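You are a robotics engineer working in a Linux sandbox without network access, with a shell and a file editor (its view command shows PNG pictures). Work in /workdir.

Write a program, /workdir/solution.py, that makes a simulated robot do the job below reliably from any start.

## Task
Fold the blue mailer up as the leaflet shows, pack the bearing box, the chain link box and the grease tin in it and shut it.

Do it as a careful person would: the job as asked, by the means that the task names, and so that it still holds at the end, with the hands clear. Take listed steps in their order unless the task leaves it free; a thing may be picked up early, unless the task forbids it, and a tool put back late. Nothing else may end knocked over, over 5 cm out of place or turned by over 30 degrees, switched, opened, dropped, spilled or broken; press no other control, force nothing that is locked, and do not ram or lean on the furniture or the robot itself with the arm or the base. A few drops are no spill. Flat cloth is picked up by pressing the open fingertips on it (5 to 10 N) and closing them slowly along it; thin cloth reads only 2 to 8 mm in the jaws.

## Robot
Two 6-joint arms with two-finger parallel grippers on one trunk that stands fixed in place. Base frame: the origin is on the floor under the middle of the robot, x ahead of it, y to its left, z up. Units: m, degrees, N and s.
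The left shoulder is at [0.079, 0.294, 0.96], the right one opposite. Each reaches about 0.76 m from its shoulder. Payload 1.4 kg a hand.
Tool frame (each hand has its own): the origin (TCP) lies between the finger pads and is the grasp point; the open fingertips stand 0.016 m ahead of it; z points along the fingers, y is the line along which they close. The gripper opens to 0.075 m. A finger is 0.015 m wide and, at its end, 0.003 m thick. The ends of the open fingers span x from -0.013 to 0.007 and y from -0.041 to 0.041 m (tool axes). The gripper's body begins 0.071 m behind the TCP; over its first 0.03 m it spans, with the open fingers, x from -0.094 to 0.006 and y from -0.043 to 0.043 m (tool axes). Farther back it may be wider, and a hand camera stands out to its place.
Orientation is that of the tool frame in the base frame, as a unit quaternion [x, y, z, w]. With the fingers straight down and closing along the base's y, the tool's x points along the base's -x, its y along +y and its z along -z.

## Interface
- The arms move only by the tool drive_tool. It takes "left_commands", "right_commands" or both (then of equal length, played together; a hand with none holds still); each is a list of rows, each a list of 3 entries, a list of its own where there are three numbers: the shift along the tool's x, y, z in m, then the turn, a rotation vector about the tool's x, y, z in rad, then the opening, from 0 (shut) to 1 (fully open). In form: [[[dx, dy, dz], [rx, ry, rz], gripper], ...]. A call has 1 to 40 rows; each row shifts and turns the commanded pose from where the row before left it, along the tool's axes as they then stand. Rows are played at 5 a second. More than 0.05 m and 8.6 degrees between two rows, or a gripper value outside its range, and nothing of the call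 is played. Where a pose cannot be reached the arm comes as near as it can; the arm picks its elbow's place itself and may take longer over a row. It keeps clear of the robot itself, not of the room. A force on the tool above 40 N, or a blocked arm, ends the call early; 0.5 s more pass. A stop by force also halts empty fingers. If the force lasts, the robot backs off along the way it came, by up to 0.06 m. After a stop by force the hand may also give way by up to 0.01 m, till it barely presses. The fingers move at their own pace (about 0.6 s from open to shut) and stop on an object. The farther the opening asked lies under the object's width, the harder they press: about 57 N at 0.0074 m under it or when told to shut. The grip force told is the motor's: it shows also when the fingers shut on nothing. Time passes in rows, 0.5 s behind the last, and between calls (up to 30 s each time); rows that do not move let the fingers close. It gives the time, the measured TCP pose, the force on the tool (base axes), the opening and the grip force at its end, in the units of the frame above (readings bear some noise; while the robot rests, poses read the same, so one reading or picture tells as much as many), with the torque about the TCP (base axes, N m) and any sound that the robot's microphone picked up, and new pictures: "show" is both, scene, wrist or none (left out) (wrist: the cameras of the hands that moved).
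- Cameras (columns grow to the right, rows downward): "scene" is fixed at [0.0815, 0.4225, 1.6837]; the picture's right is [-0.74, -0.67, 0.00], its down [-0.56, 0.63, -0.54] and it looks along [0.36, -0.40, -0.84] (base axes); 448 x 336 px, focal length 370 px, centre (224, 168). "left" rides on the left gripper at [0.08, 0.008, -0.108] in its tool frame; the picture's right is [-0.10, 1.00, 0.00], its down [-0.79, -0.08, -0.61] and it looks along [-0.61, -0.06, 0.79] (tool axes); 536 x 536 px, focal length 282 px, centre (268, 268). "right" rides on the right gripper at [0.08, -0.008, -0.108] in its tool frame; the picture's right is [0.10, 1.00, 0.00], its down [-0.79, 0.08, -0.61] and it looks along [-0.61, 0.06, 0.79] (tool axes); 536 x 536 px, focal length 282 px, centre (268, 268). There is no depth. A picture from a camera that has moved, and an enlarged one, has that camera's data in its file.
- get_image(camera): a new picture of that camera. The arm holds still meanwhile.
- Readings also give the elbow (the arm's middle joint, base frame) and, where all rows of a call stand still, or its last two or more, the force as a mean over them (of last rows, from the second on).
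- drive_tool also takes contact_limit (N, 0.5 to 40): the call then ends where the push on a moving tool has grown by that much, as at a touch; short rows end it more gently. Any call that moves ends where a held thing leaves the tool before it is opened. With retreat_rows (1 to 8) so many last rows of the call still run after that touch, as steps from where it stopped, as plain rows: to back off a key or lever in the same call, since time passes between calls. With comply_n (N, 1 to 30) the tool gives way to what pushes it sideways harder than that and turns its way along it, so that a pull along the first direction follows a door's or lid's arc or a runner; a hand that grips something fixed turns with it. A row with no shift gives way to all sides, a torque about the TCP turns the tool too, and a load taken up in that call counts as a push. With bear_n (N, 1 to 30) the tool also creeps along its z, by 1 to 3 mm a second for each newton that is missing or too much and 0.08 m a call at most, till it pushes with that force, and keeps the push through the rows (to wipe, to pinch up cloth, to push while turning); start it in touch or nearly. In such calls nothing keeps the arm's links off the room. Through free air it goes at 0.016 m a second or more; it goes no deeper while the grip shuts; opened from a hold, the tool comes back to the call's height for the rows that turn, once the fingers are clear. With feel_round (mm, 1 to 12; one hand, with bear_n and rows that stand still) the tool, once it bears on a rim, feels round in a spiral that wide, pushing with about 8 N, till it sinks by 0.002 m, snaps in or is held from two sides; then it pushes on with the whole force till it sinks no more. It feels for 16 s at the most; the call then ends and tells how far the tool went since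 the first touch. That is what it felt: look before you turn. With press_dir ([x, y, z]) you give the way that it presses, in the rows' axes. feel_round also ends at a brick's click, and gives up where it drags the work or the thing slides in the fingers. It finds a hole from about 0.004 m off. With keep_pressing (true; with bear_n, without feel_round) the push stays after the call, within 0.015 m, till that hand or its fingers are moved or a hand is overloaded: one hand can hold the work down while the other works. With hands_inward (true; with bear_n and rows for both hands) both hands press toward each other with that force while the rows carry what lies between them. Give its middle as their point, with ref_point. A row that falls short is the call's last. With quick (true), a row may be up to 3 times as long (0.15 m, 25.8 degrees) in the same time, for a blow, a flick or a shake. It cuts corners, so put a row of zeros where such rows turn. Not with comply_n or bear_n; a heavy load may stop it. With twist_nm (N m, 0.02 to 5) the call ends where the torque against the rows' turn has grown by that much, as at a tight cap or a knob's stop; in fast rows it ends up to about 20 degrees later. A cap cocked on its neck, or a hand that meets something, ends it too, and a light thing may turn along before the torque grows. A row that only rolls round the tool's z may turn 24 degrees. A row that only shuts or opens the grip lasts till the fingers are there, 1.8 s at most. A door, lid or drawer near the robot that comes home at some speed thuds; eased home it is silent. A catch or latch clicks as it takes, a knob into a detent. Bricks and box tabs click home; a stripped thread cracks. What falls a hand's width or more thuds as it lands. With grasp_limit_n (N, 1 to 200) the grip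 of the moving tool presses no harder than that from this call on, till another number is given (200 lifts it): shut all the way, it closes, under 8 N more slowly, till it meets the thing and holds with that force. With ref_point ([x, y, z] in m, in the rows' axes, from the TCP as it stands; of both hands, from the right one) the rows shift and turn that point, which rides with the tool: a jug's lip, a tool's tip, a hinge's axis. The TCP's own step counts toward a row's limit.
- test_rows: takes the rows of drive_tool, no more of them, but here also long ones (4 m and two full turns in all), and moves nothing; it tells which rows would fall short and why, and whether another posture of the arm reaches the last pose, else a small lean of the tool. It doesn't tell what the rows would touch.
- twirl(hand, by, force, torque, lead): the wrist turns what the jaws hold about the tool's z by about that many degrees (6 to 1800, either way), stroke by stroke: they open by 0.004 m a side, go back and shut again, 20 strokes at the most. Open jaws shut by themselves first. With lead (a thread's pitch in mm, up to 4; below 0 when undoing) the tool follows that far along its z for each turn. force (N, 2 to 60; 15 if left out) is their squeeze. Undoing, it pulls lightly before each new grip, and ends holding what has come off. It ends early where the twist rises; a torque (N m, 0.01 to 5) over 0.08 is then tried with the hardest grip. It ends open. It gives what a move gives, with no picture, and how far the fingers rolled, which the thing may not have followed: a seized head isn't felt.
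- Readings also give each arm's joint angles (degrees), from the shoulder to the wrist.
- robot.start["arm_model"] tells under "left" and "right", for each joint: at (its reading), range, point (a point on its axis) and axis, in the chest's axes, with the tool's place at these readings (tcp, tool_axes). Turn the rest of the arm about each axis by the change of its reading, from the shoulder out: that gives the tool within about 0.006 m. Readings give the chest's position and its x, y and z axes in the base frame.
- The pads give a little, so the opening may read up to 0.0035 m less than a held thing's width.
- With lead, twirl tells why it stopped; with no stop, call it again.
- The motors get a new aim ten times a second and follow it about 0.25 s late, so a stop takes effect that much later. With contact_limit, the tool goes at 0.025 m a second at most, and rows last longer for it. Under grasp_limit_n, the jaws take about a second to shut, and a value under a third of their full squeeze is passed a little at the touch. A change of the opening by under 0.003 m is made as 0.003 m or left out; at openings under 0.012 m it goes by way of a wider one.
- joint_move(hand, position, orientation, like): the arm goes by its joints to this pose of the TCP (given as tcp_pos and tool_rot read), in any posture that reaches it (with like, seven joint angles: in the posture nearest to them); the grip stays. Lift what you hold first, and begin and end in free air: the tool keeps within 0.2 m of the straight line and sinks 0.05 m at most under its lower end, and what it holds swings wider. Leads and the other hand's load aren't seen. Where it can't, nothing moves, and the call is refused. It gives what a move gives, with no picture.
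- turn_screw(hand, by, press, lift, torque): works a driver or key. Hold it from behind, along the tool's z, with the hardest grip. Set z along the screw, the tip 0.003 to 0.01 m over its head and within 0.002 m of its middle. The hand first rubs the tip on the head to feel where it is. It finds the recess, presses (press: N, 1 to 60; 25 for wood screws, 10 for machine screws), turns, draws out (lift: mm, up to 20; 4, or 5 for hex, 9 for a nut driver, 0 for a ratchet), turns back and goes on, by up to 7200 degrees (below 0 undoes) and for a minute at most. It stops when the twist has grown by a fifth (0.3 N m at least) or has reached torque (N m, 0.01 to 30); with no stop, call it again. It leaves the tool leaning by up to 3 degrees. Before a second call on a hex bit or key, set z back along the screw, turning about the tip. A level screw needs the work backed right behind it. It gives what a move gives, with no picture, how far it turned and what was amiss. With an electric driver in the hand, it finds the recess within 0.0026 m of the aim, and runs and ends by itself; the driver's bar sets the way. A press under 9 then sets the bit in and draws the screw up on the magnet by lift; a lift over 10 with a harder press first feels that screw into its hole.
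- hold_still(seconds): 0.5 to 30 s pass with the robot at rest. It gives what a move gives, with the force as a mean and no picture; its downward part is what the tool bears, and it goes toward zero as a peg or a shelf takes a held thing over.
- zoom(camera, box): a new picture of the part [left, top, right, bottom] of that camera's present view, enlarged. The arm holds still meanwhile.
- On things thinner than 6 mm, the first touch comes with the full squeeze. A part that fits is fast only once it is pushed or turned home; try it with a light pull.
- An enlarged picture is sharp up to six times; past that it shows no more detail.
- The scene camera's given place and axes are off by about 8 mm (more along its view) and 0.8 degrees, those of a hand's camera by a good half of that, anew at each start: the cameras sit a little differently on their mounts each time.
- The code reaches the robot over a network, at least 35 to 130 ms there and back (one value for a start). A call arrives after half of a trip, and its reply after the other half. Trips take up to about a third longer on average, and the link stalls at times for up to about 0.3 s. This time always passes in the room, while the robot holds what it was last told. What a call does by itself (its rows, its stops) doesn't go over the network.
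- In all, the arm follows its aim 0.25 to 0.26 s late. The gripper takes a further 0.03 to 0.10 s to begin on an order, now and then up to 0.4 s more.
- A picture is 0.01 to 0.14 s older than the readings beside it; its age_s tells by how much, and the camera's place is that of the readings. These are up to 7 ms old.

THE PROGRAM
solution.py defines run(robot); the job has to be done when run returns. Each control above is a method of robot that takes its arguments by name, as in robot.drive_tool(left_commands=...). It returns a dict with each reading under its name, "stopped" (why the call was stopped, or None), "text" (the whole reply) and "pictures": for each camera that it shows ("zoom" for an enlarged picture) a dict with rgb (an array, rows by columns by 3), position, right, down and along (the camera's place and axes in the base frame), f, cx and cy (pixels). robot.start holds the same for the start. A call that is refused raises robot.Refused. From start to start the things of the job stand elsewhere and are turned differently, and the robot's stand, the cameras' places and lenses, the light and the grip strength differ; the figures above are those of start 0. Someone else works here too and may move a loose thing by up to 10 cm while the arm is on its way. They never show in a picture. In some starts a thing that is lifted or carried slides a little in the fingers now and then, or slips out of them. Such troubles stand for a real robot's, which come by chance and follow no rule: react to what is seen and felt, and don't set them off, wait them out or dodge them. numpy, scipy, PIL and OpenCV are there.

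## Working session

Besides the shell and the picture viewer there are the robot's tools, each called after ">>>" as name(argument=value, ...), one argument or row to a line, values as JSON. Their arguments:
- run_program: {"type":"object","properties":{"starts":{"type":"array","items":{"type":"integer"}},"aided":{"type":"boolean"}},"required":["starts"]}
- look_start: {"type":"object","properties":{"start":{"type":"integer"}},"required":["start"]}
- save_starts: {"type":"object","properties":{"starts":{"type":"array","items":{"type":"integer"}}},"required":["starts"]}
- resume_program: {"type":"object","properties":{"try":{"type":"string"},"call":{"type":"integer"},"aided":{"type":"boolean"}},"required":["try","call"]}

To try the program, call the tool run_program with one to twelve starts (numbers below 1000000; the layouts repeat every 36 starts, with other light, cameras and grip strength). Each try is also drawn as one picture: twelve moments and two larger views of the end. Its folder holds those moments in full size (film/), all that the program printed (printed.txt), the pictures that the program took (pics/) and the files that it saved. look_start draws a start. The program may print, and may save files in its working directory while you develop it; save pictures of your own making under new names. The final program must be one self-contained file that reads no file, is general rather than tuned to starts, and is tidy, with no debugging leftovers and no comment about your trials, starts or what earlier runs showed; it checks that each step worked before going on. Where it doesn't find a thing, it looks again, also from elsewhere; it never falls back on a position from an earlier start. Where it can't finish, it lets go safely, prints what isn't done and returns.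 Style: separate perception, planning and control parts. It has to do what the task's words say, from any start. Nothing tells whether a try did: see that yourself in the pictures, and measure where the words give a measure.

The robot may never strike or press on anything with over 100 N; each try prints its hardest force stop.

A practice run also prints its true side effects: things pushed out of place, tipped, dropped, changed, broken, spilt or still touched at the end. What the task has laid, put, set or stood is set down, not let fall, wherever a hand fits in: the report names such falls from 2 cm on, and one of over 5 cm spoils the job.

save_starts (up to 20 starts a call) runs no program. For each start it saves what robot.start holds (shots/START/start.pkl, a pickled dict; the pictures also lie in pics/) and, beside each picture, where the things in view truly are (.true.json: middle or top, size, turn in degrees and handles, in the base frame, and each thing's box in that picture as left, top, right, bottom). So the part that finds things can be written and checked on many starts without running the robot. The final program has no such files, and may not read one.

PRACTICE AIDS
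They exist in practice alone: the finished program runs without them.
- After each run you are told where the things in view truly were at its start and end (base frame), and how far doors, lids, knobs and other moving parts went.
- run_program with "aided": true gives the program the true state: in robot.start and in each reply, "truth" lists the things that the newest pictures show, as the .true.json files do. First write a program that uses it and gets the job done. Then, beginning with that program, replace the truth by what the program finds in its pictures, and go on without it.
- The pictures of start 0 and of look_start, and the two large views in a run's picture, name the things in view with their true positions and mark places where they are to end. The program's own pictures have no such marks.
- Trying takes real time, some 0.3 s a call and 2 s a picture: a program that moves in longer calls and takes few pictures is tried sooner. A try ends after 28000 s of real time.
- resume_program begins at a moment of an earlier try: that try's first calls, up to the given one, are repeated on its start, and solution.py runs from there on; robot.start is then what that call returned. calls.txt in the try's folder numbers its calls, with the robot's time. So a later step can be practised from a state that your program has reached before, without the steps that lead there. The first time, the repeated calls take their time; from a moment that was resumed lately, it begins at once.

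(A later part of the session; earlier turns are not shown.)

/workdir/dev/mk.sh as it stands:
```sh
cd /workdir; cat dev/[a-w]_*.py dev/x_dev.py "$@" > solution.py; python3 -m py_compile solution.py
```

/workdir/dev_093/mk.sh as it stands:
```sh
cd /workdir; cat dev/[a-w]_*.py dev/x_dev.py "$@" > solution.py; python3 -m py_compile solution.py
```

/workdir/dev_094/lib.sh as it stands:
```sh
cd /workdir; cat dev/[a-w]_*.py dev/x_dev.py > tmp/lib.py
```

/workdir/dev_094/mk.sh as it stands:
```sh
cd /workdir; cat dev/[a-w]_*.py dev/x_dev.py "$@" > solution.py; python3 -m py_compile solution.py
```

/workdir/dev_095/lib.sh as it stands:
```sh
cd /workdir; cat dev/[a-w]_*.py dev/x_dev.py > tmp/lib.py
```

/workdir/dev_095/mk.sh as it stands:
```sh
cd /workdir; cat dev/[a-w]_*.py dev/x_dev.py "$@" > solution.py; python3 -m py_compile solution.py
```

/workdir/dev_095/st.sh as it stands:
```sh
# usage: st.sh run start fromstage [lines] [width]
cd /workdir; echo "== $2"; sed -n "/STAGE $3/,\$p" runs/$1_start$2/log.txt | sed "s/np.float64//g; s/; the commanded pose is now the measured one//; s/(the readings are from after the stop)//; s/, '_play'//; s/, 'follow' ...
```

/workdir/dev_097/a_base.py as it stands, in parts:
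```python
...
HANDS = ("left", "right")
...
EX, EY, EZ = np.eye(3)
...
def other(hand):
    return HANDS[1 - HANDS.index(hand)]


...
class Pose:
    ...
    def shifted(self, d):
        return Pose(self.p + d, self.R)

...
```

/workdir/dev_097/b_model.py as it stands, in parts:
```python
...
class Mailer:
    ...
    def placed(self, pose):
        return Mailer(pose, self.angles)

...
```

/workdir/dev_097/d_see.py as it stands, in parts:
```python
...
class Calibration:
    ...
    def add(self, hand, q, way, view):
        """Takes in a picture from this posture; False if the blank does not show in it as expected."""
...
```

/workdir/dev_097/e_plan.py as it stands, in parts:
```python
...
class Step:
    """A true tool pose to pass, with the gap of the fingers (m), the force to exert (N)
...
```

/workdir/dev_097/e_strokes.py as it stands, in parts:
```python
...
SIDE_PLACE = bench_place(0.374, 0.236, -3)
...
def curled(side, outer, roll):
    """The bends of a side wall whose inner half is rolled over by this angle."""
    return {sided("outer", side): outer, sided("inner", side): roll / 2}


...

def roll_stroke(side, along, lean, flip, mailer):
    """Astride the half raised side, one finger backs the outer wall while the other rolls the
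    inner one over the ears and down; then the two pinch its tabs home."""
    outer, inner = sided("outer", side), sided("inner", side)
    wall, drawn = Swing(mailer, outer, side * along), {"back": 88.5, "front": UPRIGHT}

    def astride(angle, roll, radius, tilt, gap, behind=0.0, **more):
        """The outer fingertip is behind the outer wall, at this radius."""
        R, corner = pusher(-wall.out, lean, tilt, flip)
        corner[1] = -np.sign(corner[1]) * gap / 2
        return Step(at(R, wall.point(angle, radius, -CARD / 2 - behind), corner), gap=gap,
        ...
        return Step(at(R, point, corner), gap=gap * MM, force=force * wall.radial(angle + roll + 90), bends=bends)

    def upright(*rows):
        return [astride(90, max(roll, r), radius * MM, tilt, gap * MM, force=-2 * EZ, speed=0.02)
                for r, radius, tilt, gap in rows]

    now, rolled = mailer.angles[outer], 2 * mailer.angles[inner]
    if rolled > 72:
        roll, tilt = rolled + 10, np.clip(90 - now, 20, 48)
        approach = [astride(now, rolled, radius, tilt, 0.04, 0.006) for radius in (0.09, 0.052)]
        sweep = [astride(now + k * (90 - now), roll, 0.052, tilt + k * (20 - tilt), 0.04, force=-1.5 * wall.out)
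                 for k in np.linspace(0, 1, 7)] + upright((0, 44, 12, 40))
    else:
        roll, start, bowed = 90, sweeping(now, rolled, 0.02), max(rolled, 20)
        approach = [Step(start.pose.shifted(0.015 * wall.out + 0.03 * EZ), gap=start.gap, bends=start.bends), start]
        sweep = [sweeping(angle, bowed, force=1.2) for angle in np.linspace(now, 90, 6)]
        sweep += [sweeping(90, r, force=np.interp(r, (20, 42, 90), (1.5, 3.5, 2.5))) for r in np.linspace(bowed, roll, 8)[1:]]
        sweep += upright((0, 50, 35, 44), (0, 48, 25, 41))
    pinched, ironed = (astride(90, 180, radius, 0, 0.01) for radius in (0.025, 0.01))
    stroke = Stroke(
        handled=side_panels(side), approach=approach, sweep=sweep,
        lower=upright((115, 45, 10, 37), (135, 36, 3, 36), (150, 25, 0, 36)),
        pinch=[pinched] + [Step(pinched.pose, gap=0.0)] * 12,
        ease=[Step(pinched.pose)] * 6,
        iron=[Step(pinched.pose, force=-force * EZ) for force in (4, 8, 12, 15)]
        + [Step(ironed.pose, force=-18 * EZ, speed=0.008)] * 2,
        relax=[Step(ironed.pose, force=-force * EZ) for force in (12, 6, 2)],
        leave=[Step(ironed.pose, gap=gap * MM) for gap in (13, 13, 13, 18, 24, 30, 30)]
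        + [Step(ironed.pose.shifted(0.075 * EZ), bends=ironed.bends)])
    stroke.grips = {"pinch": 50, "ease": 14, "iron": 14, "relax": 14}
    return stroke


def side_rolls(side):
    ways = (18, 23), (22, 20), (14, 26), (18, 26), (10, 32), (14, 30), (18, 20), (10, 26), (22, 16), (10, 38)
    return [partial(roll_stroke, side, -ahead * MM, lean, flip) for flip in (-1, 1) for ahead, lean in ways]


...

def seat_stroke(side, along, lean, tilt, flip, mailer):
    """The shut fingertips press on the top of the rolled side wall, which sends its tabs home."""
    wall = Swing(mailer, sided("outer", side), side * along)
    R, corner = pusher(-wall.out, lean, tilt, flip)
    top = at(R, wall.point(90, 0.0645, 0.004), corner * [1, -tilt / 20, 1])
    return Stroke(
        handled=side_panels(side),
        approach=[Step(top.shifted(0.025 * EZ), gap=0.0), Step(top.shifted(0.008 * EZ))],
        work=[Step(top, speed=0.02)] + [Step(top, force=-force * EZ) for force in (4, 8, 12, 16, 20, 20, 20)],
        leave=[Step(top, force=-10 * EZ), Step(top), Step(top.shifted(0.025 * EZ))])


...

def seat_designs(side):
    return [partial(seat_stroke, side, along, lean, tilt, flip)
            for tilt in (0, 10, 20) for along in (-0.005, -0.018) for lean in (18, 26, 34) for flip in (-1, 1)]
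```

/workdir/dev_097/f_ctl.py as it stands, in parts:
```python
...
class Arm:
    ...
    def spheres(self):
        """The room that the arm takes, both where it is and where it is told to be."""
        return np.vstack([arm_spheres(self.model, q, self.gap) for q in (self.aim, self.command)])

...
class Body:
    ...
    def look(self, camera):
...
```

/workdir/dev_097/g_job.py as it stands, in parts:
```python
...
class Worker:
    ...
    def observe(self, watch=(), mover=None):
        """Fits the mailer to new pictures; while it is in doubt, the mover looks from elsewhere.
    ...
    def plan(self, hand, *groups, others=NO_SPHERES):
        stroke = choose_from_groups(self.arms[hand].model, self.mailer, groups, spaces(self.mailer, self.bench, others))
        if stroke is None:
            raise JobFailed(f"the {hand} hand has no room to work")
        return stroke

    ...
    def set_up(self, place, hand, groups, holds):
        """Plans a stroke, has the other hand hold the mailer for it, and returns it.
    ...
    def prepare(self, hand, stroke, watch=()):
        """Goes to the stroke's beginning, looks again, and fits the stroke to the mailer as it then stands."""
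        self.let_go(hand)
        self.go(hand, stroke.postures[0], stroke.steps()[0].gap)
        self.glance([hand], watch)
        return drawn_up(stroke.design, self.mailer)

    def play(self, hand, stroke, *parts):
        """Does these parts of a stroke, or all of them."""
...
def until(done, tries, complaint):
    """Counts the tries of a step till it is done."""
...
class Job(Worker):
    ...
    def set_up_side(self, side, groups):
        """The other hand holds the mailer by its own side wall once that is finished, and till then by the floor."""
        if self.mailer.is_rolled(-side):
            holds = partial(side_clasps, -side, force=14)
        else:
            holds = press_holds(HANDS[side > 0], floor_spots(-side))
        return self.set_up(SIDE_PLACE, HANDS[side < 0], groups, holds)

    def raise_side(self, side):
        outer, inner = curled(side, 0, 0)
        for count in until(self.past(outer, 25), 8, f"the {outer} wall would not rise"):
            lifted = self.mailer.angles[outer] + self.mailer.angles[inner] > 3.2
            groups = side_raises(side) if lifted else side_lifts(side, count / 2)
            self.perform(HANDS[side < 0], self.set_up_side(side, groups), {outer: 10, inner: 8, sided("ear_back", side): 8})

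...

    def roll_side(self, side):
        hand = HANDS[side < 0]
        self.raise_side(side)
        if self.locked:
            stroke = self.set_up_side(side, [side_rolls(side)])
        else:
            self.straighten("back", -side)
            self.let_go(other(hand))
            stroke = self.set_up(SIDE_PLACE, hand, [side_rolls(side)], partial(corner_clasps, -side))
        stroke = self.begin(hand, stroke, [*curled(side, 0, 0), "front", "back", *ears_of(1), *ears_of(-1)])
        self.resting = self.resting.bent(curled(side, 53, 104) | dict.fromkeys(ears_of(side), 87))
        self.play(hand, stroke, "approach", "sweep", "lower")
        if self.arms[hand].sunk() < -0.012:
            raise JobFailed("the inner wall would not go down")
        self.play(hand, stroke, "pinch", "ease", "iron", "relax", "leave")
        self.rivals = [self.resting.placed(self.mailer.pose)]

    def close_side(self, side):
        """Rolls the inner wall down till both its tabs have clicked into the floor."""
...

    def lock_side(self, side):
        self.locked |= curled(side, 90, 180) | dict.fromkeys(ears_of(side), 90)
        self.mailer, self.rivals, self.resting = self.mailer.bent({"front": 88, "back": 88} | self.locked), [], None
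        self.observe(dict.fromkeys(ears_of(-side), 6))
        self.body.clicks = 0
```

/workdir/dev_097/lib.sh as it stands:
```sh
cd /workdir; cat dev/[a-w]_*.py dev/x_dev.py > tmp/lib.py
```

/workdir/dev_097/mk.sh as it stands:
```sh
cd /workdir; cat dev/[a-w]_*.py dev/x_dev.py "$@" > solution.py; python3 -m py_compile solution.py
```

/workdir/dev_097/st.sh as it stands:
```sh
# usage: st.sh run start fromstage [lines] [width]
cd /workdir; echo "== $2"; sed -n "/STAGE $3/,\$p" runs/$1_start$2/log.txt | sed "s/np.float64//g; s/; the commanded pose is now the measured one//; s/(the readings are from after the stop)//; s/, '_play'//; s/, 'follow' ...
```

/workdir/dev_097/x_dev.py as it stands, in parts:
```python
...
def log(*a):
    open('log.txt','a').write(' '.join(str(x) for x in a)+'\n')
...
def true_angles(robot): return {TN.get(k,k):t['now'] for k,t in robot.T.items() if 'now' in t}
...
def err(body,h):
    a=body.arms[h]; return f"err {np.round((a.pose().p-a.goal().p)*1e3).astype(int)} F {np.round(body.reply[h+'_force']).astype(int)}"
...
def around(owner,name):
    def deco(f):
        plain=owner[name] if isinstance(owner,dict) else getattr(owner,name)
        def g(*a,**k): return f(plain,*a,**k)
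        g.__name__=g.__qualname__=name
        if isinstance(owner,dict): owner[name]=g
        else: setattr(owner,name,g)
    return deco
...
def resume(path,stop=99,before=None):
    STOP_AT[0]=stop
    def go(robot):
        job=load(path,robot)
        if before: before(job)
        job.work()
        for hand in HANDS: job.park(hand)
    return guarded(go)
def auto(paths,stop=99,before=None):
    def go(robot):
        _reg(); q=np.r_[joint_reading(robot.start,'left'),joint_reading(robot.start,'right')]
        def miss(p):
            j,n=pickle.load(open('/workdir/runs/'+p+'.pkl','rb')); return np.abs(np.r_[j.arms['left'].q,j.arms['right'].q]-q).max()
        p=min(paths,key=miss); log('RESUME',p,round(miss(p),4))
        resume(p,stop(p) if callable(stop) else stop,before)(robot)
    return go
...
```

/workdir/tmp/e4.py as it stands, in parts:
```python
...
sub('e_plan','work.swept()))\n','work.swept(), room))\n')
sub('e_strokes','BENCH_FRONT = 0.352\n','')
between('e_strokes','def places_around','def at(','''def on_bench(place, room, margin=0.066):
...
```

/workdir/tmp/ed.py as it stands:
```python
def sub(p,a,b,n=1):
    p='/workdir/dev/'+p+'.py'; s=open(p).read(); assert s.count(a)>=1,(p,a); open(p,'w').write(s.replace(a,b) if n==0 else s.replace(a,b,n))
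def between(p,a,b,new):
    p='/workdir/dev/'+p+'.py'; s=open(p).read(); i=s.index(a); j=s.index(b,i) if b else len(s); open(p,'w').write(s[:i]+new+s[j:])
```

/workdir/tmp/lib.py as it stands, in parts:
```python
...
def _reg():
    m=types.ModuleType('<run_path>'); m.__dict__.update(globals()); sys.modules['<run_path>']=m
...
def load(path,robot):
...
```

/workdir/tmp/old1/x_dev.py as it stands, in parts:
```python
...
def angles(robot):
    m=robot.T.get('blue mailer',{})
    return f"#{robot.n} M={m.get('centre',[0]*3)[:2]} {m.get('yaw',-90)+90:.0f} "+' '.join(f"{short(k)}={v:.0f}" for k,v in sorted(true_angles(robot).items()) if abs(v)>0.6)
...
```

```bash
cd /workdir; cat > tmp/e20.py <<'EOF'
exec(open('/workdir/tmp/ed.py').read())
sub('e_strokes','def roll_stroke(side, along, lean, flip, mailer):','def roll_stroke(side, force, along, lean, flip, mailer):')
sub('e_strokes','then the two pinch its tabs home."""','then the two pinch the walls and push the tabs home with this force."""')
sub('e_strokes','roll, tilt = rolled + 10, np.clip','roll, tilt = min(rolled + 10, 180), np.clip')
sub('e_strokes','''        iron=[Step(pinched.pose, force=-force * EZ) for force in (4, 8, 12, 15)]
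        + [Step(ironed.pose, force=-18 * EZ, speed=0.008)] * 2,
        relax=[Step(ironed.pose, force=-force * EZ) for force in (12, 6, 2)],''','''        iron=[Step(pinched.pose, force=-k * force * EZ) for k in (0.22, 0.44, 0.66, 0.84)]
        + [Step(ironed.pose, force=-force * EZ, speed=0.008)] * 2,
        relax=[Step(ironed.pose, force=-k * force * EZ) for k in (0.66, 0.33, 0.1)],''')
sub('e_strokes','stroke.grips = {"pinch": 50, "ease": 14, "iron": 14, "relax": 14}','stroke.grips = {"pinch": 50} | dict.fromkeys(("ease", "iron", "relax"), 0.78 * force)')
sub('e_strokes','def side_rolls(side):','def side_rolls(side, force):')
sub('e_strokes','partial(roll_stroke, side, -ahead','partial(roll_stroke, side, force, -ahead')
sub('e_strokes','def seat_stroke(side, along, lean','def seat_stroke(side, force, along, lean')
sub('e_strokes','[Step(top, force=-force * EZ) for force in (4, 8, 12, 16, 20, 20, 20)]','[Step(top, force=-k * force * EZ) for k in (0.2, 0.4, 0.6, 0.8, 1, 1, 1)]')
sub('e_strokes','leave=[Step(top, force=-10 * EZ), Step(top), Step(top.shifted(0.025','leave=[Step(top, force=-force / 2 * EZ), Step(top), Step(top.shifted(0.025')
sub('e_strokes','''def seat_designs(side):
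    return [partial(seat_stroke, side, along,''','''def seat_designs(side, force):
    return [partial(seat_stroke, side, force, along,''')
sub('g_job','def roll_side(self, side):\n        hand = HANDS[side < 0]','def roll_side(self, side, force):\n        hand, groups = HANDS[side < 0], [side_rolls(side, force)]')
sub('g_job','self.set_up_side(side, [side_rolls(side)])','self.set_up_side(side, groups)')
sub('g_job','self.set_up(SIDE_PLACE, hand, [side_rolls(side)], partial','self.set_up(SIDE_PLACE, hand, groups, partial')
between('g_job','''        self.rivals = [self.resting.placed(self.mailer.pose)]

    def close_side''','    def lock_side','''
    def seat_side(self, side, force):
        hand = HANDS[side < 0]
        stroke = self.plan(hand, seat_designs(side, force), others=self.arms[other(hand)].spheres())
        self.play(hand, self.prepare(hand, stroke))

    def has_clicked(self, side):
        """Whether both tabs have been heard; if not, it looks whether the side has sprung open again."""
        if self.body.clicks < 2:
            self.rivals = [self.resting.placed(self.mailer.pose)]
            self.observe(dict.fromkeys((*curled(side, 0, 0), "front", "back"), 6), mover=HANDS[side < 0])
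        return self.body.clicks >= 2

    def close_side(self, side):
        """Rolls the inner wall down till both its tabs have clicked into the floor, pushing harder each time."""
        outer, inner = curled(side, 0, 0)
        for count in until(lambda: self.body.clicks >= 2, 4, f"the tabs of the {inner} wall would not click home"):
            force = min(20 + 3 * count, 28)
            self.roll_side(side, force)
            if not self.has_clicked(side) and self.mailer.angles[outer] > 78:
                self.seat_side(side, force + 2)
                self.has_clicked(side)
        self.lock_side(side)

''')
EOF
python3 tmp/e20.py; sed -n '/def roll_side/,/def lock_side/p' dev/g_job.py; sed -n 18,32p tmp/dry.py; sh dev/st.sh 097 72 s09 300 170 | grep -n "seat\|#3[6-7]" | head -12
```

```text
    def roll_side(self, side, force):
        hand, groups = HANDS[side < 0], [side_rolls(side, force)]
        self.raise_side(side)
        if self.locked:
            stroke = self.set_up_side(side, groups)
        else:
            self.straighten("back", -side)
            self.let_go(other(hand))
            stroke = self.set_up(SIDE_PLACE, hand, groups, partial(corner_clasps, -side))
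        stroke = self.begin(hand, stroke, [*curled(side, 0, 0), "front", "back", *ears_of(1), *ears_of(-1)])
        self.resting = self.resting.bent(curled(side, 53, 104) | dict.fromkeys(ears_of(side), 87))
        self.play(hand, stroke, "approach", "sweep", "lower")
        if self.arms[hand].sunk() < -0.012:
            raise JobFailed("the inner wall would not go down")
        self.play(hand, stroke, "pinch", "ease", "iron", "relax", "leave")

    def seat_side(self, side, force):
        hand = HANDS[side < 0]
        stroke = self.plan(hand, seat_designs(side, force), others=self.arms[other(hand)].spheres())
        self.play(hand, self.prepare(hand, stroke))

    def has_clicked(self, side):
        """Whether both tabs have been heard; if not, it looks whether the side has sprung open again."""
        if self.body.clicks < 2:
            self.rivals = [self.resting.placed(self.mailer.pose)]
            self.observe(dict.fromkeys((*curled(side, 0, 0), "front", "back"), 6), mover=HANDS[side < 0])
        return self.body.clicks >= 2

    def close_side(self, side):
        """Rolls the inner wall down till both its tabs have clicked into the floor, pushing harder each time."""
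        outer, inner = curled(side, 0, 0)
        for count in until(lambda: self.body.clicks >= 2, 4, f"the tabs of the {inner} wall would not click home"):
            force = min(20 + 3 * count, 28)
            self.roll_side(side, force)
            if not self.has_clicked(side) and self.mailer.angles[outer] > 78:
                self.seat_side(side, force + 2)
                self.has_clicked(side)
        self.lock_side(side)

    def lock_side(self, side):
    for n in ('drag','slide'):
        @around(Worker,n)
        def _(plain,job,strokes,goal): plain(job,strokes,goal); r=job.chance.uniform(-1,1,3); job.mailer=job.mailer.placed(Pose(job.mailer.pose.p+[.004*r[0],.004*r[1],0],turn(EZ,1.5*r[2])@job.mailer.pose.R))
    Job.holds=lambda job,s:True; Job.TRIES=1
    lib.find_spare=lambda v,s:lib.JOB[0].true[s]
    @around(Job,'roll_side')
    def _(plain,job,side): plain(job,side); job.body.clicks=2
    @around(Job,'lay_in')
    def _(plain,job,stroke):
        r=plain(job,stroke); s=stroke.design.args[0]; job.true[s]=job.mailer.pose@Pose(s.slot,turn(EZ,stroke.design.args[-1])); return r
REAL=np.r_[np.radians([.15,.2,.4,2.2,1.4,1.8,.15,.15,.1]),.005,.003,.003,np.zeros(18)]
def fresh(k,seed=0,jitter=0,scale=.8):
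    st,T=start_of(k); job=Job(Fake(st)); rng=np.random.default_rng(1000*k+seed)
    for a in job.arms.values(): a.model.errors=ArmModel.PRIOR+REAL*np.clip(rng.normal(size=30),-2,2); a.aim=a.q=a.command=PARKED[a.hand].copy()
    m=T['blue mailer']; d=rng.uniform(-1,1,2)*jitter
45:      #360 innerR=70 outerR=88 topR=82
47:      #361 innerR=109 topR=71
51:  see#367 [0.394 0.238] -2 s0.90/267 front=87 back=84 innerL=13(1) efR=86(90) outerR=90 innerR=92(109) [innerR]
52:  see#367 [0.394 0.237] -2 s0.68/286 front=87 back=85 innerL=13(1) outerR=54(90) innerR=57(109) [outerR, innerR]
53:  see#369 [0.394 0.239] -2 s0.91/502 front=87 back=85 innerL=13(1) efR=86(90) outerR=90 innerR=92(109) [innerR]
54:  see#369 [0.394 0.239] -2 s0.78/510 front=87 back=85 innerL=13(1) efR=87(90) outerR=65(90) innerR=54(109) [outerR, innerR]
55:  see#369 [0.394 0.239] -2 s0.91/502 front=87 back=85 innerL=13(1) efR=86(90) outerR=90 innerR=93(109) 
56:  see#371 [0.394 0.239] -2 s0.92/618 front=87 back=85 innerL=13(1) efR=86(90) outerR=90 innerR=92(109) [innerR]
57:  see#371 [0.394 0.239] -2 s0.78/635 front=87 back=85 innerL=12(1) efR=87(90) outerR=65(90) innerR=54(109) [outerR, innerR]
58:  see#371 [0.394 0.239] -2 s0.91/621 front=87 back=85 innerL=13(1) efR=86(90) outerR=90 innerR=93(109) 
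59:  see#371 [0.394 0.239] -2 s0.92/626 front=87 back=85 innerL=13(1) efR=86(90) outerR=90 innerR=94(109) 
60:plan R seat -1 -0.005 34 0 -1 m13 
```

```bash
cd /workdir; sed -i "s/def _(plain,job,side): plain(job,side); job.body.clicks=2/def _(plain,job,side,f): plain(job,side,f); job.body.clicks=2/" tmp/dry.py
cat > dev/z3.py <<'EOF'
@around(Worker,'play')
def _(plain,job,hand,stroke,*parts):
    kind=stroke.design.func.__name__ if stroke.design else ''
    if kind!='push_stroke': return plain(job,hand,stroke,*parts)
    for name in parts or stroke.parts:
        steps=stroke.parts[name]
        cuts={'approach':[0,1,2],'work':[0,2,4,7,10,99]}.get(name,[0,99])
        for a,b in zip(cuts,cuts[1:]):
            if not steps[a:b]: continue
            s=copy(stroke); s.parts={name:steps[a:b]}; plain(job,hand,s,name)
            job.body.look(hand); job.body.look(other(hand))
            T=true_angles(job.body.robot); arm=job.arms[hand]
            log('     >',job.body.robot.n,name,b,[round(v) for v in (steps[a:b][-1].bends or {}).values()],err(job.body,hand),np.round(np.degrees(arm.aim-arm.q),1),'| T',T.get('ear_front_right'),T.get('front'))
    COUNT.append(1)
    if len(COUNT)>=2: raise SystemExit
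COUNT=[]
run=auto(['097_start72/s09','097_start76/s05'],lambda p:10 if '72' in p else 6)
EOF
sh dev/mk.sh dev/z1.py dev/z3.py
```

```text
(no output)
```

>>> resume_program(
  try="097_start72",
  call=307,
  aided=true,
)

```text
start 72: the program ran to its end; ended at 1051 s after 99 calls; force stops 0; side effects: spares mailer front is still touched; picture: runs/098_start72/film.png
truly, at the start (base frame, m): blue mailer middle [0.488, 0.246, 0.741], turned -85.0 degrees; bearing box middle [0.511, -0.099, 0.752], turned -27.0 degrees; blue mailer inside top [0.492, 0.246, 0.743], turned -85.0 degrees; chain link box middle [0.473, -0.162, 0.752], turned -34.0 degrees; grease tin middle [0.436, -0.224, 0.753], turned -31.0 degrees; blue mailer right front ear middle [0.412, 0.124, 0.741], turned to -0.0 degrees (shut 90.0, open 0.0); blue mailer front wall middle [0.401, 0.238, 0.741], turned to 0.0 degrees (shut 90.0, open 0.0); blue mailer right outer wall middle [0.499, 0.121, 0.741], turned to -0.0 degrees (shut 90.0, open 0.0); blue mailer right wall top middle [0.502, 0.087, 0.741], turned to 0.0 degrees (shut 90.0, open 0.0); blue mailer right inner wall middle [0.505, 0.053, 0.741], turned to 0.0 degrees (shut 90.0, open 0.0); blue mailer left front ear middle [0.392, 0.353, 0.741], turned to -0.0 degrees (shut 90.0, open 0.0); blue mailer right back ear middle [0.584, 0.139, 0.741], turned to 0.0 degrees (shut 90.0, open 0.0); blue mailer left outer wall middle [0.477, 0.37, 0.741], turned to -0.0 degrees (shut 90.0, open 0.0); blue mailer back wall middle [0.576, 0.254, 0.741], turned to -0.0 degrees (shut 90.0, open 0.0); blue mailer left wall top middle [0.474, 0.405, 0.741], turned to 0.0 degrees (shut 90.0, open 0.0); spares tray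 middle [0.473, -0.162, 0.745], turned -31.0 degrees
truly, at the end (base frame, m): blue mailer middle [0.402, 0.243, 0.742], turned -88.0 degrees; bearing box middle [0.511, -0.099, 0.752], turned -27.0 degrees; blue mailer inside top [0.406, 0.243, 0.743], turned -88.0 degrees; chain link box middle [0.473, -0.162, 0.752], turned -34.0 degrees; blue mailer right wall top middle [0.404, 0.153, 0.805], turned to 81.2 degrees (shut 90.0, open 0.0); blue mailer left front ear middle [0.367, 0.332, 0.773], turned to 89.4 degrees (shut 90.0, open 0.0); blue mailer front wall middle [0.344, 0.241, 0.773], turned to 88.0 degrees (shut 90.0, open 0.0); blue mailer right inner wall middle [0.404, 0.156, 0.775], turned to 98.1 degrees (shut 90.0, open 0.0); blue mailer right outer wall middle [0.404, 0.149, 0.773], turned to 89.6 degrees (shut 90.0, open 0.0); blue mailer right lid wing middle [0.466, 0.139, 0.86], turned to -0.0 degrees (shut 90.0, open 0.0); blue mailer right front ear middle [0.372, 0.152, 0.773], turned to 89.5 degrees (shut 90.0, open 0.0); blue mailer right back ear middle [0.437, 0.154, 0.773], turned to 89.5 degrees (shut 90.0, open 0.0); blue mailer left outer wall middle [0.398, 0.364, 0.756], turned to 28.0 degrees (shut 90.0, open 0.0); blue mailer left back ear middle [0.432, 0.335, 0.773], turned to 86.8 degrees (shut 90.0, open 0.0); blue mailer left wall top middle [0.398, 0.394, 0.774], turned to 22.1 degrees (shut 90.0, open 0.0); blue mailer lid middle [0.463, 0.244, 0.859], turned to -0.7 degrees (shut 90.0, open 0.0)
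truly, parts that move: blue mailer right front ear turns from 90 (shut) to 0 (open) degrees: -0 at the start, -34 to 168 on the way, 89.5 at the end; blue mailer front wall turns from 90 (shut) to 0 (open) degrees: 0 at the start, 0 to 151 on the way, 88 at the end; blue mailer right outer wall turns from 90 (shut) to 0 (open) degrees: -0 at the start, -5.7 to 90.4 on the way, 89.6 at the end; blue mailer right wall top turns from 90 (shut) to 0 (open) degrees: 0 at the start, -0.3 to 99.1 on the way, 81.2 at the end; blue mailer right inner wall turns from 90 (shut) to 0 (open) degrees: 0 at the start, 0 to 109.2 on the way, 98.1 at the end; blue mailer left front ear turns from 90 (shut) to 0 (open) degrees: -0 at the start, -37 to 167.2 on the way, 89.4 at the end; blue mailer right back ear turns from 90 (shut) to 0 (open) degrees: 0 at the start, -35.9 to 172 on the way, 89.5 at the end; blue mailer left outer wall turns from 90 (shut) to 0 (open) degrees: -0 at the start, -0 to 62.6 on the way, 28 at the end
```

>>> resume_program(
  try="097_start76",
  call=212,
  aided=true,
)

```text
start 76: the program ran to its end; ended at 633 s after 70 calls; force stops 0; side effects: spares mailer left side is still touched; spares mailer left roll is still touched; spares mailer left inner is still touched; picture: runs/099_start76/film.png
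truly, at the start (base frame, m): blue mailer middle [0.403, 0.069, 0.741], turned -65.0 degrees; bearing box middle [0.301, -0.398, 0.752], turned 149.0 degrees; blue mailer inside top [0.406, 0.07, 0.743], turned -65.0 degrees; chain link box middle [0.343, -0.338, 0.752], turned 142.0 degrees; grease tin middle [0.385, -0.279, 0.753], turned 145.0 degrees; blue mailer front wall middle [0.323, 0.031, 0.741], turned to 0.0 degrees (shut 90.0, open 0.0); blue mailer left front ear middle [0.275, 0.135, 0.741], turned to -0.0 degrees (shut 90.0, open 0.0); blue mailer left outer wall middle [0.349, 0.182, 0.741], turned to -0.0 degrees (shut 90.0, open 0.0); spares tray middle [0.343, -0.338, 0.745], turned 145.0 degrees; blue mailer right front ear middle [0.374, -0.072, 0.741], turned to -0.0 degrees (shut 90.0, open 0.0); blue mailer left wall top middle [0.334, 0.213, 0.741], turned to 0.0 degrees (shut 90.0, open 0.0); blue mailer left inner wall middle [0.32, 0.244, 0.741], turned to 0.0 degrees (shut 90.0, open 0.0); blue mailer right outer wall middle [0.456, -0.044, 0.741], turned to -0.0 degrees (shut 90.0, open 0.0); blue mailer back wall middle [0.482, 0.106, 0.741], turned to -0.0 degrees (shut 90.0, open 0.0); blue mailer left back ear middle [0.432, 0.21, 0.741], turned to 0.0 degrees (shut 90.0, open 0.0); mailer leaflet middle [0.587, -0.35, 0.873], turned -89.0 degrees
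truly, at the end (base frame, m): blue mailer middle [0.383, 0.247, 0.742], turned -87.0 degrees; bearing box middle [0.301, -0.398, 0.752], turned 149.0 degrees; blue mailer inside top [0.387, 0.247, 0.743], turned -87.0 degrees; chain link box middle [0.343, -0.338, 0.752], turned 142.0 degrees; grease tin middle [0.385, -0.279, 0.753], turned 145.0 degrees; blue mailer left inner wall middle [0.372, 0.44, 0.741], turned to -0.1 degrees (shut 90.0, open 0.0); blue mailer left wall top middle [0.374, 0.406, 0.741], turned to 0.1 degrees (shut 90.0, open 0.0); blue mailer left outer wall middle [0.376, 0.371, 0.741], turned to -0.0 degrees (shut 90.0, open 0.0); blue mailer right front ear middle [0.346, 0.139, 0.775], turned to 51.2 degrees (shut 90.0, open 0.0); blue mailer right outer wall middle [0.39, 0.122, 0.742], turned to 0.0 degrees (shut 90.0, open 0.0); blue mailer right wall top middle [0.392, 0.087, 0.742], turned to -0.1 degrees (shut 90.0, open 0.0); blue mailer left front ear middle [0.34, 0.335, 0.776], turned to 89.0 degrees (shut 90.0, open 0.0); blue mailer left back ear middle [0.418, 0.34, 0.777], turned to 87.1 degrees (shut 90.0, open 0.0); blue mailer right inner wall middle [0.394, 0.053, 0.742], turned to 0.1 degrees (shut 90.0, open 0.0); blue mailer right lid wing middle [0.477, 0.147, 0.855], turned to 0.1 degrees (shut 90.0, open 0.0); blue mailer right back ear middle [0.461, 0.137, 0.769], turned to -15.8 degrees (shut 90.0, open 0.0)
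truly, parts that move: blue mailer front wall turns from 90 (shut) to 0 (open) degrees: 0 at the start, 0 to 150.2 on the way, 78.8 at the end; blue mailer left front ear turns from 90 (shut) to 0 (open) degrees: -0 at the start, -34.6 to 165.9 on the way, 89 at the end; blue mailer left outer wall turns from 90 (shut) to 0 (open) degrees: -0 at the start, -0 to 1.6 on the way, -0 at the end; blue mailer right front ear turns from 90 (shut) to 0 (open) degrees: -0 at the start, -31.5 to 99.5 on the way, 51.2 at the end; blue mailer left wall top turns from 90 (shut) to 0 (open) degrees: 0 at the start, -0.1 to 1 on the way, 0.1 at the end; blue mailer left inner wall turns from 90 (shut) to 0 (open) degrees: 0 at the start, -0.1 to 0.1 on the way, -0.1 at the end; blue mailer right outer wall turns from 90 (shut) to 0 (open) degrees: -0 at the start, -2 to 1.1 on the way, 0 at the end; blue mailer back wall turns from 90 (shut) to 0 (open) degrees: -0 at the start, -0 to 149.8 on the way, 74.2 at the end
```

```bash
cd /workdir; grep -E "roll_s (pinch|iron)|seat_s work|SOUND|FAIL|STOP|EXC" runs/098_start72/log.txt | cut -c1-130; echo; cut -c1-150 runs/099_start76/log.txt | head -40; ls runs/099_start76/pics | head -8
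```

```text
     > roll_s pinch [] err [6 3 4] F [0 0 1] | T 90 81 85 88 86
     > roll_s iron [] err [ 1  3 11] F [-2 -2 19] | T 90 81 86 88 86
     > roll_s pinch [] err [ 0 -2 -5] F [ 1  1 -3] | T 90 71 109 88 86
     > roll_s iron [] err [-5 -2  1] F [-2 -1 18] | T 90 71 109 88 86
     > seat_s work [] err [-3 -4 -3] F [-2 -1 17] | T 90 70 108 88 86
     > roll_s pinch [] err [-3 -2 -6] F [2 4 0] | T 90 73 107 88 85
     > roll_s iron [] err [-7 -2  0] F [-4 -1 18] | T 90 73 107 88 85
   SOUND 403 click, click
     > seat_s work [] err [-3 -1 -4] F [-2 -1 16] | T 90 81 98 88 85

RESUME 097_start76/s05 0.0
STAGE s05 fold in the right front ear #212 t532
plan R push ear_front_right -0.012 0.044 166 0.03 0.004 z[ 0.1 0.8 -0.6] z[ 0  0.7 -0.7] m14 
plan L press left [0  0.19 0 ] (0, 0, 0) m28 
      #213 M=[0.382, 0.244, 0.742] 3 t0
  see#214 [0.368 0.243] 3 s0.94/145 
  see#219 [0.367 0.244] 3 s0.97/149 
     > 224 approach 1 [] err [5 8 8] F [ 1  2 -2] [-0.  -0.8  0.1  4.2  0.1 -0.1] | T -13.7 75.0
      #225 efR=26 front=91
      #227 efR=22
     > 229 approach 2 [-14] err [41  8 33] F [ 4 -7  8] [ 1.5  0.2  1.6  6.7 -6.   0.5] | T 22.4 91.5
      #230 efR=28
     > 232 work 2 [-2] err [31 12 31] F [ 0 -3  1] [ 1.   0.8  1.4  5.4 -3.8 -0.4] | T 28.0 91.5
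      #233 efR=12 front=85
     > 235 work 4 [22] err [13 17 17] F [-2 -2  1] [ 0.1 -0.5  1.6  4.3 -0.2 -1.2] | T 12.2 85.3
     > 238 work 7 [58] err [ 7 21 21] F [-2 -3  1] [-0.5  0.3  1.1  4.3  1.  -0.8] | T 12.2 85.3
     > 241 work 10 [94] err [ 2 22 20] F [-3 -4  1] [-0.8  0.4  1.6  3.   1.5 -0.7] | T 12.2 85.3
     > 244 work 99 [166] err [-6 16 14] F [-2 -3  2] [-0.9  0.3  1.6  0.6  1.8 -0.8] | T 12.2 83.0
     > 247 leave 99 [] err [ 6 14 11] F [ 2  2 -2] [-0.2 -0.1  0.2  4.3  0.9 -1. ] | T 12.2 83.0
  see#249 [0.367 0.249] 3 s0.92/310 front=84 efR=83(12) ['efR']
  see#249 [0.367 0.249] 3 s0.96/316 front=83 efR=12 
  see#251 [0.367 0.249] 3 s0.94/564 front=84 efR=89(12) ['efR']
  see#251 [0.367 0.249] 3 s0.97/591 front=84 efR=12 
  see#251 [0.367 0.249] 3 s0.97/591 front=84 efR=12 
plan R push ear_front_right -0.012 0.044 166 0.03 0.004 z[ 0.2 0.4 -0.9] z[ 0  0.7 -0.7] m17 
  see#254 [0.367 0.248] 3 s0.94/305 
     > 259 approach 1 [] err [7 9 5] F [1 1 0] [ 0.  -0.1  0.1  3.1  0.1  0.1] | T 12.2 83.0
      #260 efR=17
      #262 efR=14
     > 264 approach 2 [13] err [6 7 6] F [0 0 2] [ 0.1 -0.1  0.6  1.6  0.1 -0.1] | T 14.0 83.2
      #265 efR=32
     > 267 work 2 [24] err [2 9 8] F [-4 -1  1] [-0.4  0.3  0.4  1.4  0.4 -0.5] | T 32.2 84.9
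      #268 efR=56 M=[0.383, 0.247, 0.744] 3 t2
     > 270 work 4 [48] err [2 9 8] F [-4 -3  0] [-0.3  0.3  0.1  1.9  0.4 -0.6] | T 56.5 85.5
      #271 efR=100 M=[0.383, 0.247, 0.742] 3 t0
     > 273 work 7 [83] err [ 3 14 14] F [-3 -3  1] [-0.6  0.6  0.5  2.5  0.5 -1. ] | T 99.5 83.9
      #274 efR=51 front=79
     > 276 work 10 [119] err [ 1 16 18] F [-3 -4  1] [-0.7  0.5  1.1  2.1  1.4 -0.9] | T 51.2 78.8
     > 279 work 99 [166] err [-1 15 17] F [-1  0  3] [-0.7  0.2  2.1  0.6  1.5 -0.6] | T 51.2 78.8
     > 282 leave 99 [] err [ 4 12 11] F [ 2  3 -2] [-0.4  0.2  0.5  2.7  0.9 -1.1] | T 51.2 78.8
252_right.json
252_right.png
254_left.json
254_left.png
259_right.json
259_right.png
263_right.json
263_right.png
```

```bash
cd /workdir; sh dev/lib.sh; cat > tmp/q1.py <<'EOF'
import lib,glob,pickle,numpy as np
lib._reg()
for d in sorted(glob.glob('/workdir/runs/09[57]_start*')):
    out={'left':[],'right':[]}
    for f in sorted(glob.glob(d+'/s[01]?.pkl'))[1:]:
        job,n=pickle.load(open(f,'rb'))
        for h,a in job.arms.items():
            e=np.degrees(a.aim-a.q); out[h].append('  h' if a.hold else '%3.0f'%(10*np.abs(e).max()))
    print(d[-11:],'L',' '.join(out['left']),'R',' '.join(out['right']))
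EOF
cd tmp; python3 q1.py; cd ..; sh dev/st.sh 097 76 s01 400 170 | sed '/STAGE s05/q' | grep -v "see#\|^plan\|      #" ; ls runs/097_start76/stop* 2>/dev/null
```

```text
095_start38 L   6   5   5   8   5   h   h   4   h   h   5  13   h   8   h R   5   h   h   h   h   3   3   h   9  17   h  18  18   h  20
095_start42 L   4   6   4   6   5   h   h   4   h   h   5  12   h   6   h R  14   h   h   h   h   8   4   h   8   9   h   5   4   h   5
095_start49 L   6   5   9   5   5   h   h   5   h   h   4   4   h   6   h R  13   h   h   h   h   4   5   h   5  21   h   9   8   h   4
095_start51 L   5   7  12   4   5   h   h   7   h   h   7   7   h  13   h R  18   h   h   h   h   7   4   h   7  10   h   4   2   h   5
095_start56 L   1   6   8   6   6   h   h   8   h   h   8 R  11   h   h   h   h  10   4   h  11  10   h
095_start64 L   2   4   3   6   4   h   h   5   h   h   4   5   h   9   h R   7   h   h   h   h   7   4   h   9   8   h   7   4   h   7
095_start67 L   2   6   6   5   3   h   h  10   h   h   6  14   h  14   h R  15   h   h   h   h   7   6   h   6   9   h   7   6   h  10
095_start71 L   2  13   4   4   6   h   h   6   h   h   5   5   h   4   h R  12   h   h   h   h   7   5   h   3   8   h   6   4   h   3
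097_start72 L   4   7   6   7   5   h   h   9   h R  13   h   h   h   h  10   6   h   6
097_start73 L   2   5   5   5   4   h   h   6   h   h   8  10   h   7   h R   5   h   h   h   h   6   7   h   5  38   h   6   7   h   7
097_start75 L   3   3   5   4   4   h   h   6   h   7   3   7   h   6   h R   7   h   h   h   h  17  14   h  11   7   h   3  14   h   5
097_start76 L  13   3   5   5   5   h   h  11   h   h   3  11   h   5   h R   4   h   h   h   h   3   4   h   6  10   h  10  10   h  12
097_start77 L  11   6   9   3   5   h   h  16   h   h  10   9   h  10   h R   5   h   h   h   h   5   6   h  12  10   h  10   6   h   7
097_start79 L   5   5   5   5   3   h   h   9   h   h   6   6   h   9   h R   5   h   h   h   h   4   7   h   4   5   h   6   7   h   8
097_start80 L   2   3   5   3   4   h   h   4   h   h   7   8   h   4   h R  17   h   h   h   h  11  10   h   7  12   h   8  11   h   7
097_start81 L   2   4   8   4   4   h   h  12   h   h   6   4   h   4   h R   6   h   h   h   h   5  10   h  10  37   h   8   8   h  12
097_start82 L   2   3   6   6   5   h   h   6   h   h   5   4   h   3   h R   6   h   h   h   h   2   4   h   7   5   h   4   4   h   7
097_start83 L   2   3   9   6   3   h   h   7   h   h   5   3   h   6   h R  11   h   h   h   h  13   7   h   4  11   h   8  13   h   4
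097_start84 L   1  17   7   3   9   h   h   5   h   h   6   6   h   4   h R   7   h   h   h   h  53  17   h   9   8   h   3   4   h   8
097_start86 L   5   6  11   5   5   h   h   5   h   h   6  15   h   4   h R  10   h   h   h   h  10   4   h  10   5   h   2   4   h   5
== 76
STAGE s01 raise the back wall #41 t87
drag [0.375 0.25 ] 14 press right [ 0  -0.07 0 ] (28, 0, 45) m11 press left [0.02 0.125 0  ] (0, 0, 0) m28
FAIL the right arm cannot reach [0.377 0.201 0.804] [place, drag, let_go, move, track]
free_hands #56
STAGE s02 raise the front wall #113 t272
drag [0.435 0.248] -5 press right [ 0  -0.185 0  ] (15, 0, 0) m15 press left [0  0.185 0  ] (15, -50, 45) m12
drag [0.435 0.248] -5 press right [ 0  -0.185 0  ] (15, 0, 0) m17 press left [0  0.185 0  ] (0, 0, 0) m23
STAGE s03 fold in the left back ear #178 t435
drag [0.368 0.248] 4 press right [ 0  -0.185 0  ] (15, 0, 0) m16 press left [0  0.185 0  ] (0, 0, 0) m28
STAGE s04 fold in the left front ear #204 t504
STAGE s05 fold in the right front ear #212 t532
```

```bash
cd /workdir; cat > dev/z4.py <<'EOF'
SEEN=set()
@around(Body,'_call')
def _(plain,body,control,**k):
    r=plain(body,control,**k)
    for line in r['text'].split('\n'):
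        key=re.sub(r'[-\d., \[\]]+',' ',line)[:60]
        if key not in SEEN and not re.match(r'(left|right)_|chest|time_s|truth',line): SEEN.add(key); log('   TEXT',body.robot.n,line[:230])
    for h,a in body.arms.items():
        if h+'_commands' in k and VERBOSE and h=='right': log('     ~',body.robot.n,h[0],np.round(np.degrees(a.aim-a.q),1),np.round(a.force).astype(int),'q',np.round(np.degrees(a.q)).astype(int))
    return r
VERBOSE=[]
EOF
cat > dev/z5.py <<'EOF'
VERBOSE.append(1)
run=resume('097_start76/s02',5)
EOF
sh dev/mk.sh dev/z4.py dev/z5.py
```

```text
(no output)
```

>>> resume_program(
  try="097_start76",
  call=113,
  aided=false,
)

```text
start 76: the program ran to its end; ended at 531 s after 99 calls; force stops 0; side effects: spares mailer right roll is still touched; spares mailer right inner is still touched; picture: runs/100_start76/film.png
truly, at the start (base frame, m): blue mailer middle [0.403, 0.069, 0.741], turned -65.0 degrees; bearing box middle [0.301, -0.398, 0.752], turned 149.0 degrees; blue mailer inside top [0.406, 0.07, 0.743], turned -65.0 degrees; chain link box middle [0.343, -0.338, 0.752], turned 142.0 degrees; grease tin middle [0.385, -0.279, 0.753], turned 145.0 degrees; blue mailer front wall middle [0.323, 0.031, 0.741], turned to 0.0 degrees (shut 90.0, open 0.0); blue mailer left front ear middle [0.275, 0.135, 0.741], turned to -0.0 degrees (shut 90.0, open 0.0); blue mailer left outer wall middle [0.349, 0.182, 0.741], turned to -0.0 degrees (shut 90.0, open 0.0); spares tray middle [0.343, -0.338, 0.745], turned 145.0 degrees; blue mailer right front ear middle [0.374, -0.072, 0.741], turned to -0.0 degrees (shut 90.0, open 0.0); blue mailer left wall top middle [0.334, 0.213, 0.741], turned to 0.0 degrees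 (shut 90.0, open 0.0); blue mailer left inner wall middle [0.32, 0.244, 0.741], turned to 0.0 degrees (shut 90.0, open 0.0); blue mailer right outer wall middle [0.456, -0.044, 0.741], turned to -0.0 degrees (shut 90.0, open 0.0); blue mailer back wall middle [0.482, 0.106, 0.741], turned to -0.0 degrees (shut 90.0, open 0.0); blue mailer left back ear middle [0.432, 0.21, 0.741], turned to 0.0 degrees (shut 90.0, open 0.0); mailer leaflet middle [0.587, -0.35, 0.873], turned -89.0 degrees
truly, at the end (base frame, m): blue mailer middle [0.382, 0.243, 0.742], turned -87.0 degrees; bearing box middle [0.301, -0.398, 0.752], turned 149.0 degrees; blue mailer inside top [0.386, 0.244, 0.743], turned -87.0 degrees; chain link box middle [0.343, -0.338, 0.752], turned 142.0 degrees; grease tin middle [0.385, -0.279, 0.753], turned 145.0 degrees; blue mailer right inner wall middle [0.393, 0.05, 0.741], turned to 0.1 degrees (shut 90.0, open 0.0); blue mailer right wall top middle [0.391, 0.084, 0.741], turned to -0.1 degrees (shut 90.0, open 0.0); blue mailer right outer wall middle [0.389, 0.119, 0.742], turned to -0.0 degrees (shut 90.0, open 0.0); blue mailer left front ear middle [0.337, 0.331, 0.777], turned to 90.0 degrees (shut 90.0, open 0.0); blue mailer left back ear middle [0.417, 0.337, 0.777], turned to 86.4 degrees (shut 90.0, open 0.0); blue mailer left outer wall middle [0.375, 0.368, 0.742], turned to 0.0 degrees (shut 90.0, open 0.0); blue mailer left wall top middle [0.373, 0.403, 0.742], turned to -0.0 degrees (shut 90.0, open 0.0); blue mailer right back ear middle [0.46, 0.134, 0.769], turned to -15.9 degrees (shut 90.0, open 0.0); blue mailer right front ear middle [0.319, 0.125, 0.769], turned to -12.9 degrees (shut 90.0, open 0.0); blue mailer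 left inner wall middle [0.371, 0.437, 0.742], turned to 0.0 degrees (shut 90.0, open 0.0); blue mailer left lid wing middle [0.463, 0.354, 0.856], turned to 0.0 degrees (shut 90.0, open 0.0)
truly, parts that move: blue mailer front wall turns from 90 (shut) to 0 (open) degrees: 0 at the start, 0 to 149.8 on the way, 74.9 at the end; blue mailer left front ear turns from 90 (shut) to 0 (open) degrees: -0 at the start, -33.4 to 167.3 on the way, 90 at the end; blue mailer left outer wall turns from 90 (shut) to 0 (open) degrees: -0 at the start, -0 to 0.8 on the way, 0 at the end; blue mailer right front ear turns from 90 (shut) to 0 (open) degrees: -0 at the start, -30.3 to 1.4 on the way, -12.9 at the end; blue mailer left wall top turns from 90 (shut) to 0 (open) degrees: 0 at the start, -0.1 to 1.1 on the way, -0 at the end; blue mailer left inner wall turns from 90 (shut) to 0 (open) degrees: 0 at the start, 0 to 0.1 on the way, 0 at the end; blue mailer right outer wall turns from 90 (shut) to 0 (open) degrees: -0 at the start, -2 to 1.1 on the way, -0 at the end; blue mailer back wall turns from 90 (shut) to 0 (open) degrees: -0 at the start, -0 to 149.8 on the way, 74.9 at the end
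```

```bash
cd /workdir; grep -v "see#\|^plan\|      #" runs/100_start76/log.txt | cut -c1-200 | head -60
```

```text
STAGE s02 raise the front wall #113 t272
drag [0.435 0.248] -5 press right [ 0  -0.185 0  ] (15, 0, 0) m15 press left [0  0.185 0  ] (15, -50, 45) m12
   TEXT 114 right joints allow a turn about the tool's z of: [150.0, -90.0]
     ~ 114 r [ 0.3  0.5 -0.4  2.4  0.6  0.2] [0 0 0] q [ 39  41  95   3  70 -26]
     ~ 115 r [ 0.1  1.3  1.1  1.7  0.9 -0.2] [0 0 0] q [44 63 43 53 88 -2]
   TEXT 116 left joints allow a turn about the tool's z of: [110.0, -130.0]
     ~ 119 r [-0.   0.   2.   0.8  0.5 -0.2] [0 0 0] q [45 66 49 46 89 -2]
     ~ 120 r [-0.1 -1.2  2.   0.6  0.6 -0.3] [ 0  0 -8] q [45 68 49 45 89 -2]
     ~ 121 r [-1.7 -0.8  1.9 -1.2  3.1 -1.2] [-3  3 -8] q [46 65 54 45 86 -1]
     ~ 124 r [-0.2  1.2 -0.3  1.7  0.8 -0.6] [0 0 0] q [45 60 52 49 88 -2]
drag [0.435 0.248] -5 press right [ 0  -0.185 0  ] (15, 0, 0) m17 press left [0  0.185 0  ] (0, 0, 0) m24
     ~ 126 r [ 0.1  1.2 -0.4  2.4  1.  -0.1] [0 0 0] q [45 58 54 48 88 -3]
     ~ 130 r [-0.1  0.5  1.8  0.9  0.8 -0.1] [0 0 0] q [46 61 57 42 88 -3]
     ~ 131 r [-0.2 -1.1  2.   0.7  0.8 -0.4] [ 0  0 -8] q [46 63 58 41 88 -2]
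     ~ 132 r [ 0.6 -1.7  3.2  1.2 -0.2  0.3] [ 4 -1 -8] q [44 66 53 42 89 -4]
     ~ 135 r [0.4 1.  0.  1.8 0.7 0.3] [0 0 0] q [44 60 52 49 88 -4]
     ~ 137 r [-0.1  0.8  0.5  2.   0.7 -0.5] [0 0 0] q [46 58 54 48 88 -2]
     ~ 139 r [-0.1 -0.3  2.6  0.3  0.3 -0.3] [0 0 0] q [46 62 56 43 89 -2]
     ~ 140 r [ 0.  -0.2  1.   0.4  0.1 -0.2] [0 0 0] q [46 62 57 43 89 -2]
     ~ 141 r [ 0.  -0.1  0.8  0.4  0.1  0. ] [0 0 0] q [46 62 57 43 89 -2]
     ~ 142 r [-0.1 -1.4  2.  -0.8  0.2  0.1] [  0   0 -14] q [46 64 57 43 89 -3]
     ~ 146 r [-0.4 -1.5  2.2 -0.6  0.5 -0.1] [  0   6 -14] q [46 64 56 43 89 -3]
     ~ 147 r [-0.  -1.2  1.4 -0.3  0.3  0.2] [  0   0 -14] q [46 64 57 42 89 -3]
     ~ 151 r [-0.  -1.2  1.5 -0.4  0.3  0.2] [  0   0 -14] q [46 64 57 43 89 -3]
     ~ 164 r [ 0.1  1.  -0.9  1.9  0.2  0.2] [0 0 0] q [45 58 55 48 89 -3]
     ~ 165 r [ 0.2  0.2 -0.5  3.7  1.2 -1.3] [0 0 0] q [ 39  41  95   3  70 -24]
     ~ 167 r [-0.2  0.2  1.2  2.6  1.  -0.9] [0 0 0] q [ 40  46  96  -4  70 -25]
     ~ 168 r [-0.2  0.1  0.5  2.5  0.8 -0.7] [0 0 0] q [ 40  46  96  -3  70 -25]
     ~ 169 r [-0.1 -0.1  0.4  1.8  0.1 -0.1] [0 0 0] q [ 40  46  96  -3  70 -26]
     ~ 170 r [-0.2 -0.6  0.3  1.  -0.3 -0.2] [  0   0 -14] q [ 40  48  97  -3  71 -26]
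     ~ 174 r [-0.2 -0.7  0.5  0.9 -0.  -0.3] [ -2   0 -14] q [ 40  48  96  -3  71 -26]
     ~ 175 r [-0.1 -0.8  0.5  0.9 -0.  -0.3] [  0   0 -14] q [ 40  48  96  -3  71 -26]
STAGE s03 fold in the left back ear #179 t433
drag [0.368 0.248] 4 press right [ 0  -0.185 0  ] (15, 0, 0) m17 press left [0  0.185 0  ] (0, 0, 0) m28
     ~ 180 r [ 0.1  0.2 -0.4  2.8  0.1  0.1] [0 0 0] q [ 39  41  96   3  71 -26]
     ~ 181 r [ 0.   1.3  0.5  1.9  0.8 -0.2] [0 0 0] q [44 61 46 52 88 -2]
     ~ 185 r [-0.1 -0.2  2.2  0.9  0.4 -0.4] [0 0 0] q [44 66 49 46 89 -2]
     ~ 186 r [-0.2 -1.5  2.6  0.4  0.5 -0.4] [ 0  0 -8] q [45 67 50 45 89 -2]
     ~ 187 r [-0.5 -0.5  1.1 -1.2  1.5 -0.1] [-5  0 -8] q [48 57 69 38 89  1]
     ~ 190 r [-0.   1.6 -0.4  2.9  0.8 -0.1] [0 0 0] q [48 51 67 41 89  1]
     ~ 192 r [ 0.   1.2 -0.6  3.1  0.8 -0. ] [0 0 0] q [47 50 69 40 88 -3]
     ~ 194 r [-0.3  0.5  1.7  1.3  0.7 -0.1] [0 0 0] q [47 53 72 35 88 -3]
     ~ 195 r [-0.1 -0.   1.4  1.2  0.5 -0.1] [0 0 0] q [47 54 72 35 88 -3]
     ~ 196 r [-0.1  0.1  0.2  1.  -0.1 -0.1] [0 0 0] q [47 54 73 35 89 -3]
     ~ 197 r [-0.1 -0.8  0.7  0.6  0.1 -0.1] [  0   0 -14] q [47 56 73 34 89 -2]
     ~ 201 r [-0.2 -1.   1.1  0.2  0.3 -0.2] [ -1   0 -14] q [47 56 73 35 89 -2]
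     ~ 202 r [-0.1 -1.   1.1  0.2  0.1 -0.2] [  0   0 -14] q [47 56 73 35 89 -2]
STAGE s04 fold in the left front ear #204 t502
     ~ 205 r [-0.1 -1.   1.1  0.3  0.1 -0.2] [  0   0 -14] q [47 56 73 35 89 -2]
     ~ 209 r [-0.1 -1.1  1.3  0.1  0.1 -0.2] [  1   0 -14] q [47 56 72 35 89 -2]
     ~ 210 r [-0.1 -1.1  1.3  0.1  0.1 -0.2] [  0   0 -14] q [47 56 72 35 89 -2]
STAGE s05 fold in the right front ear #212 t531
```

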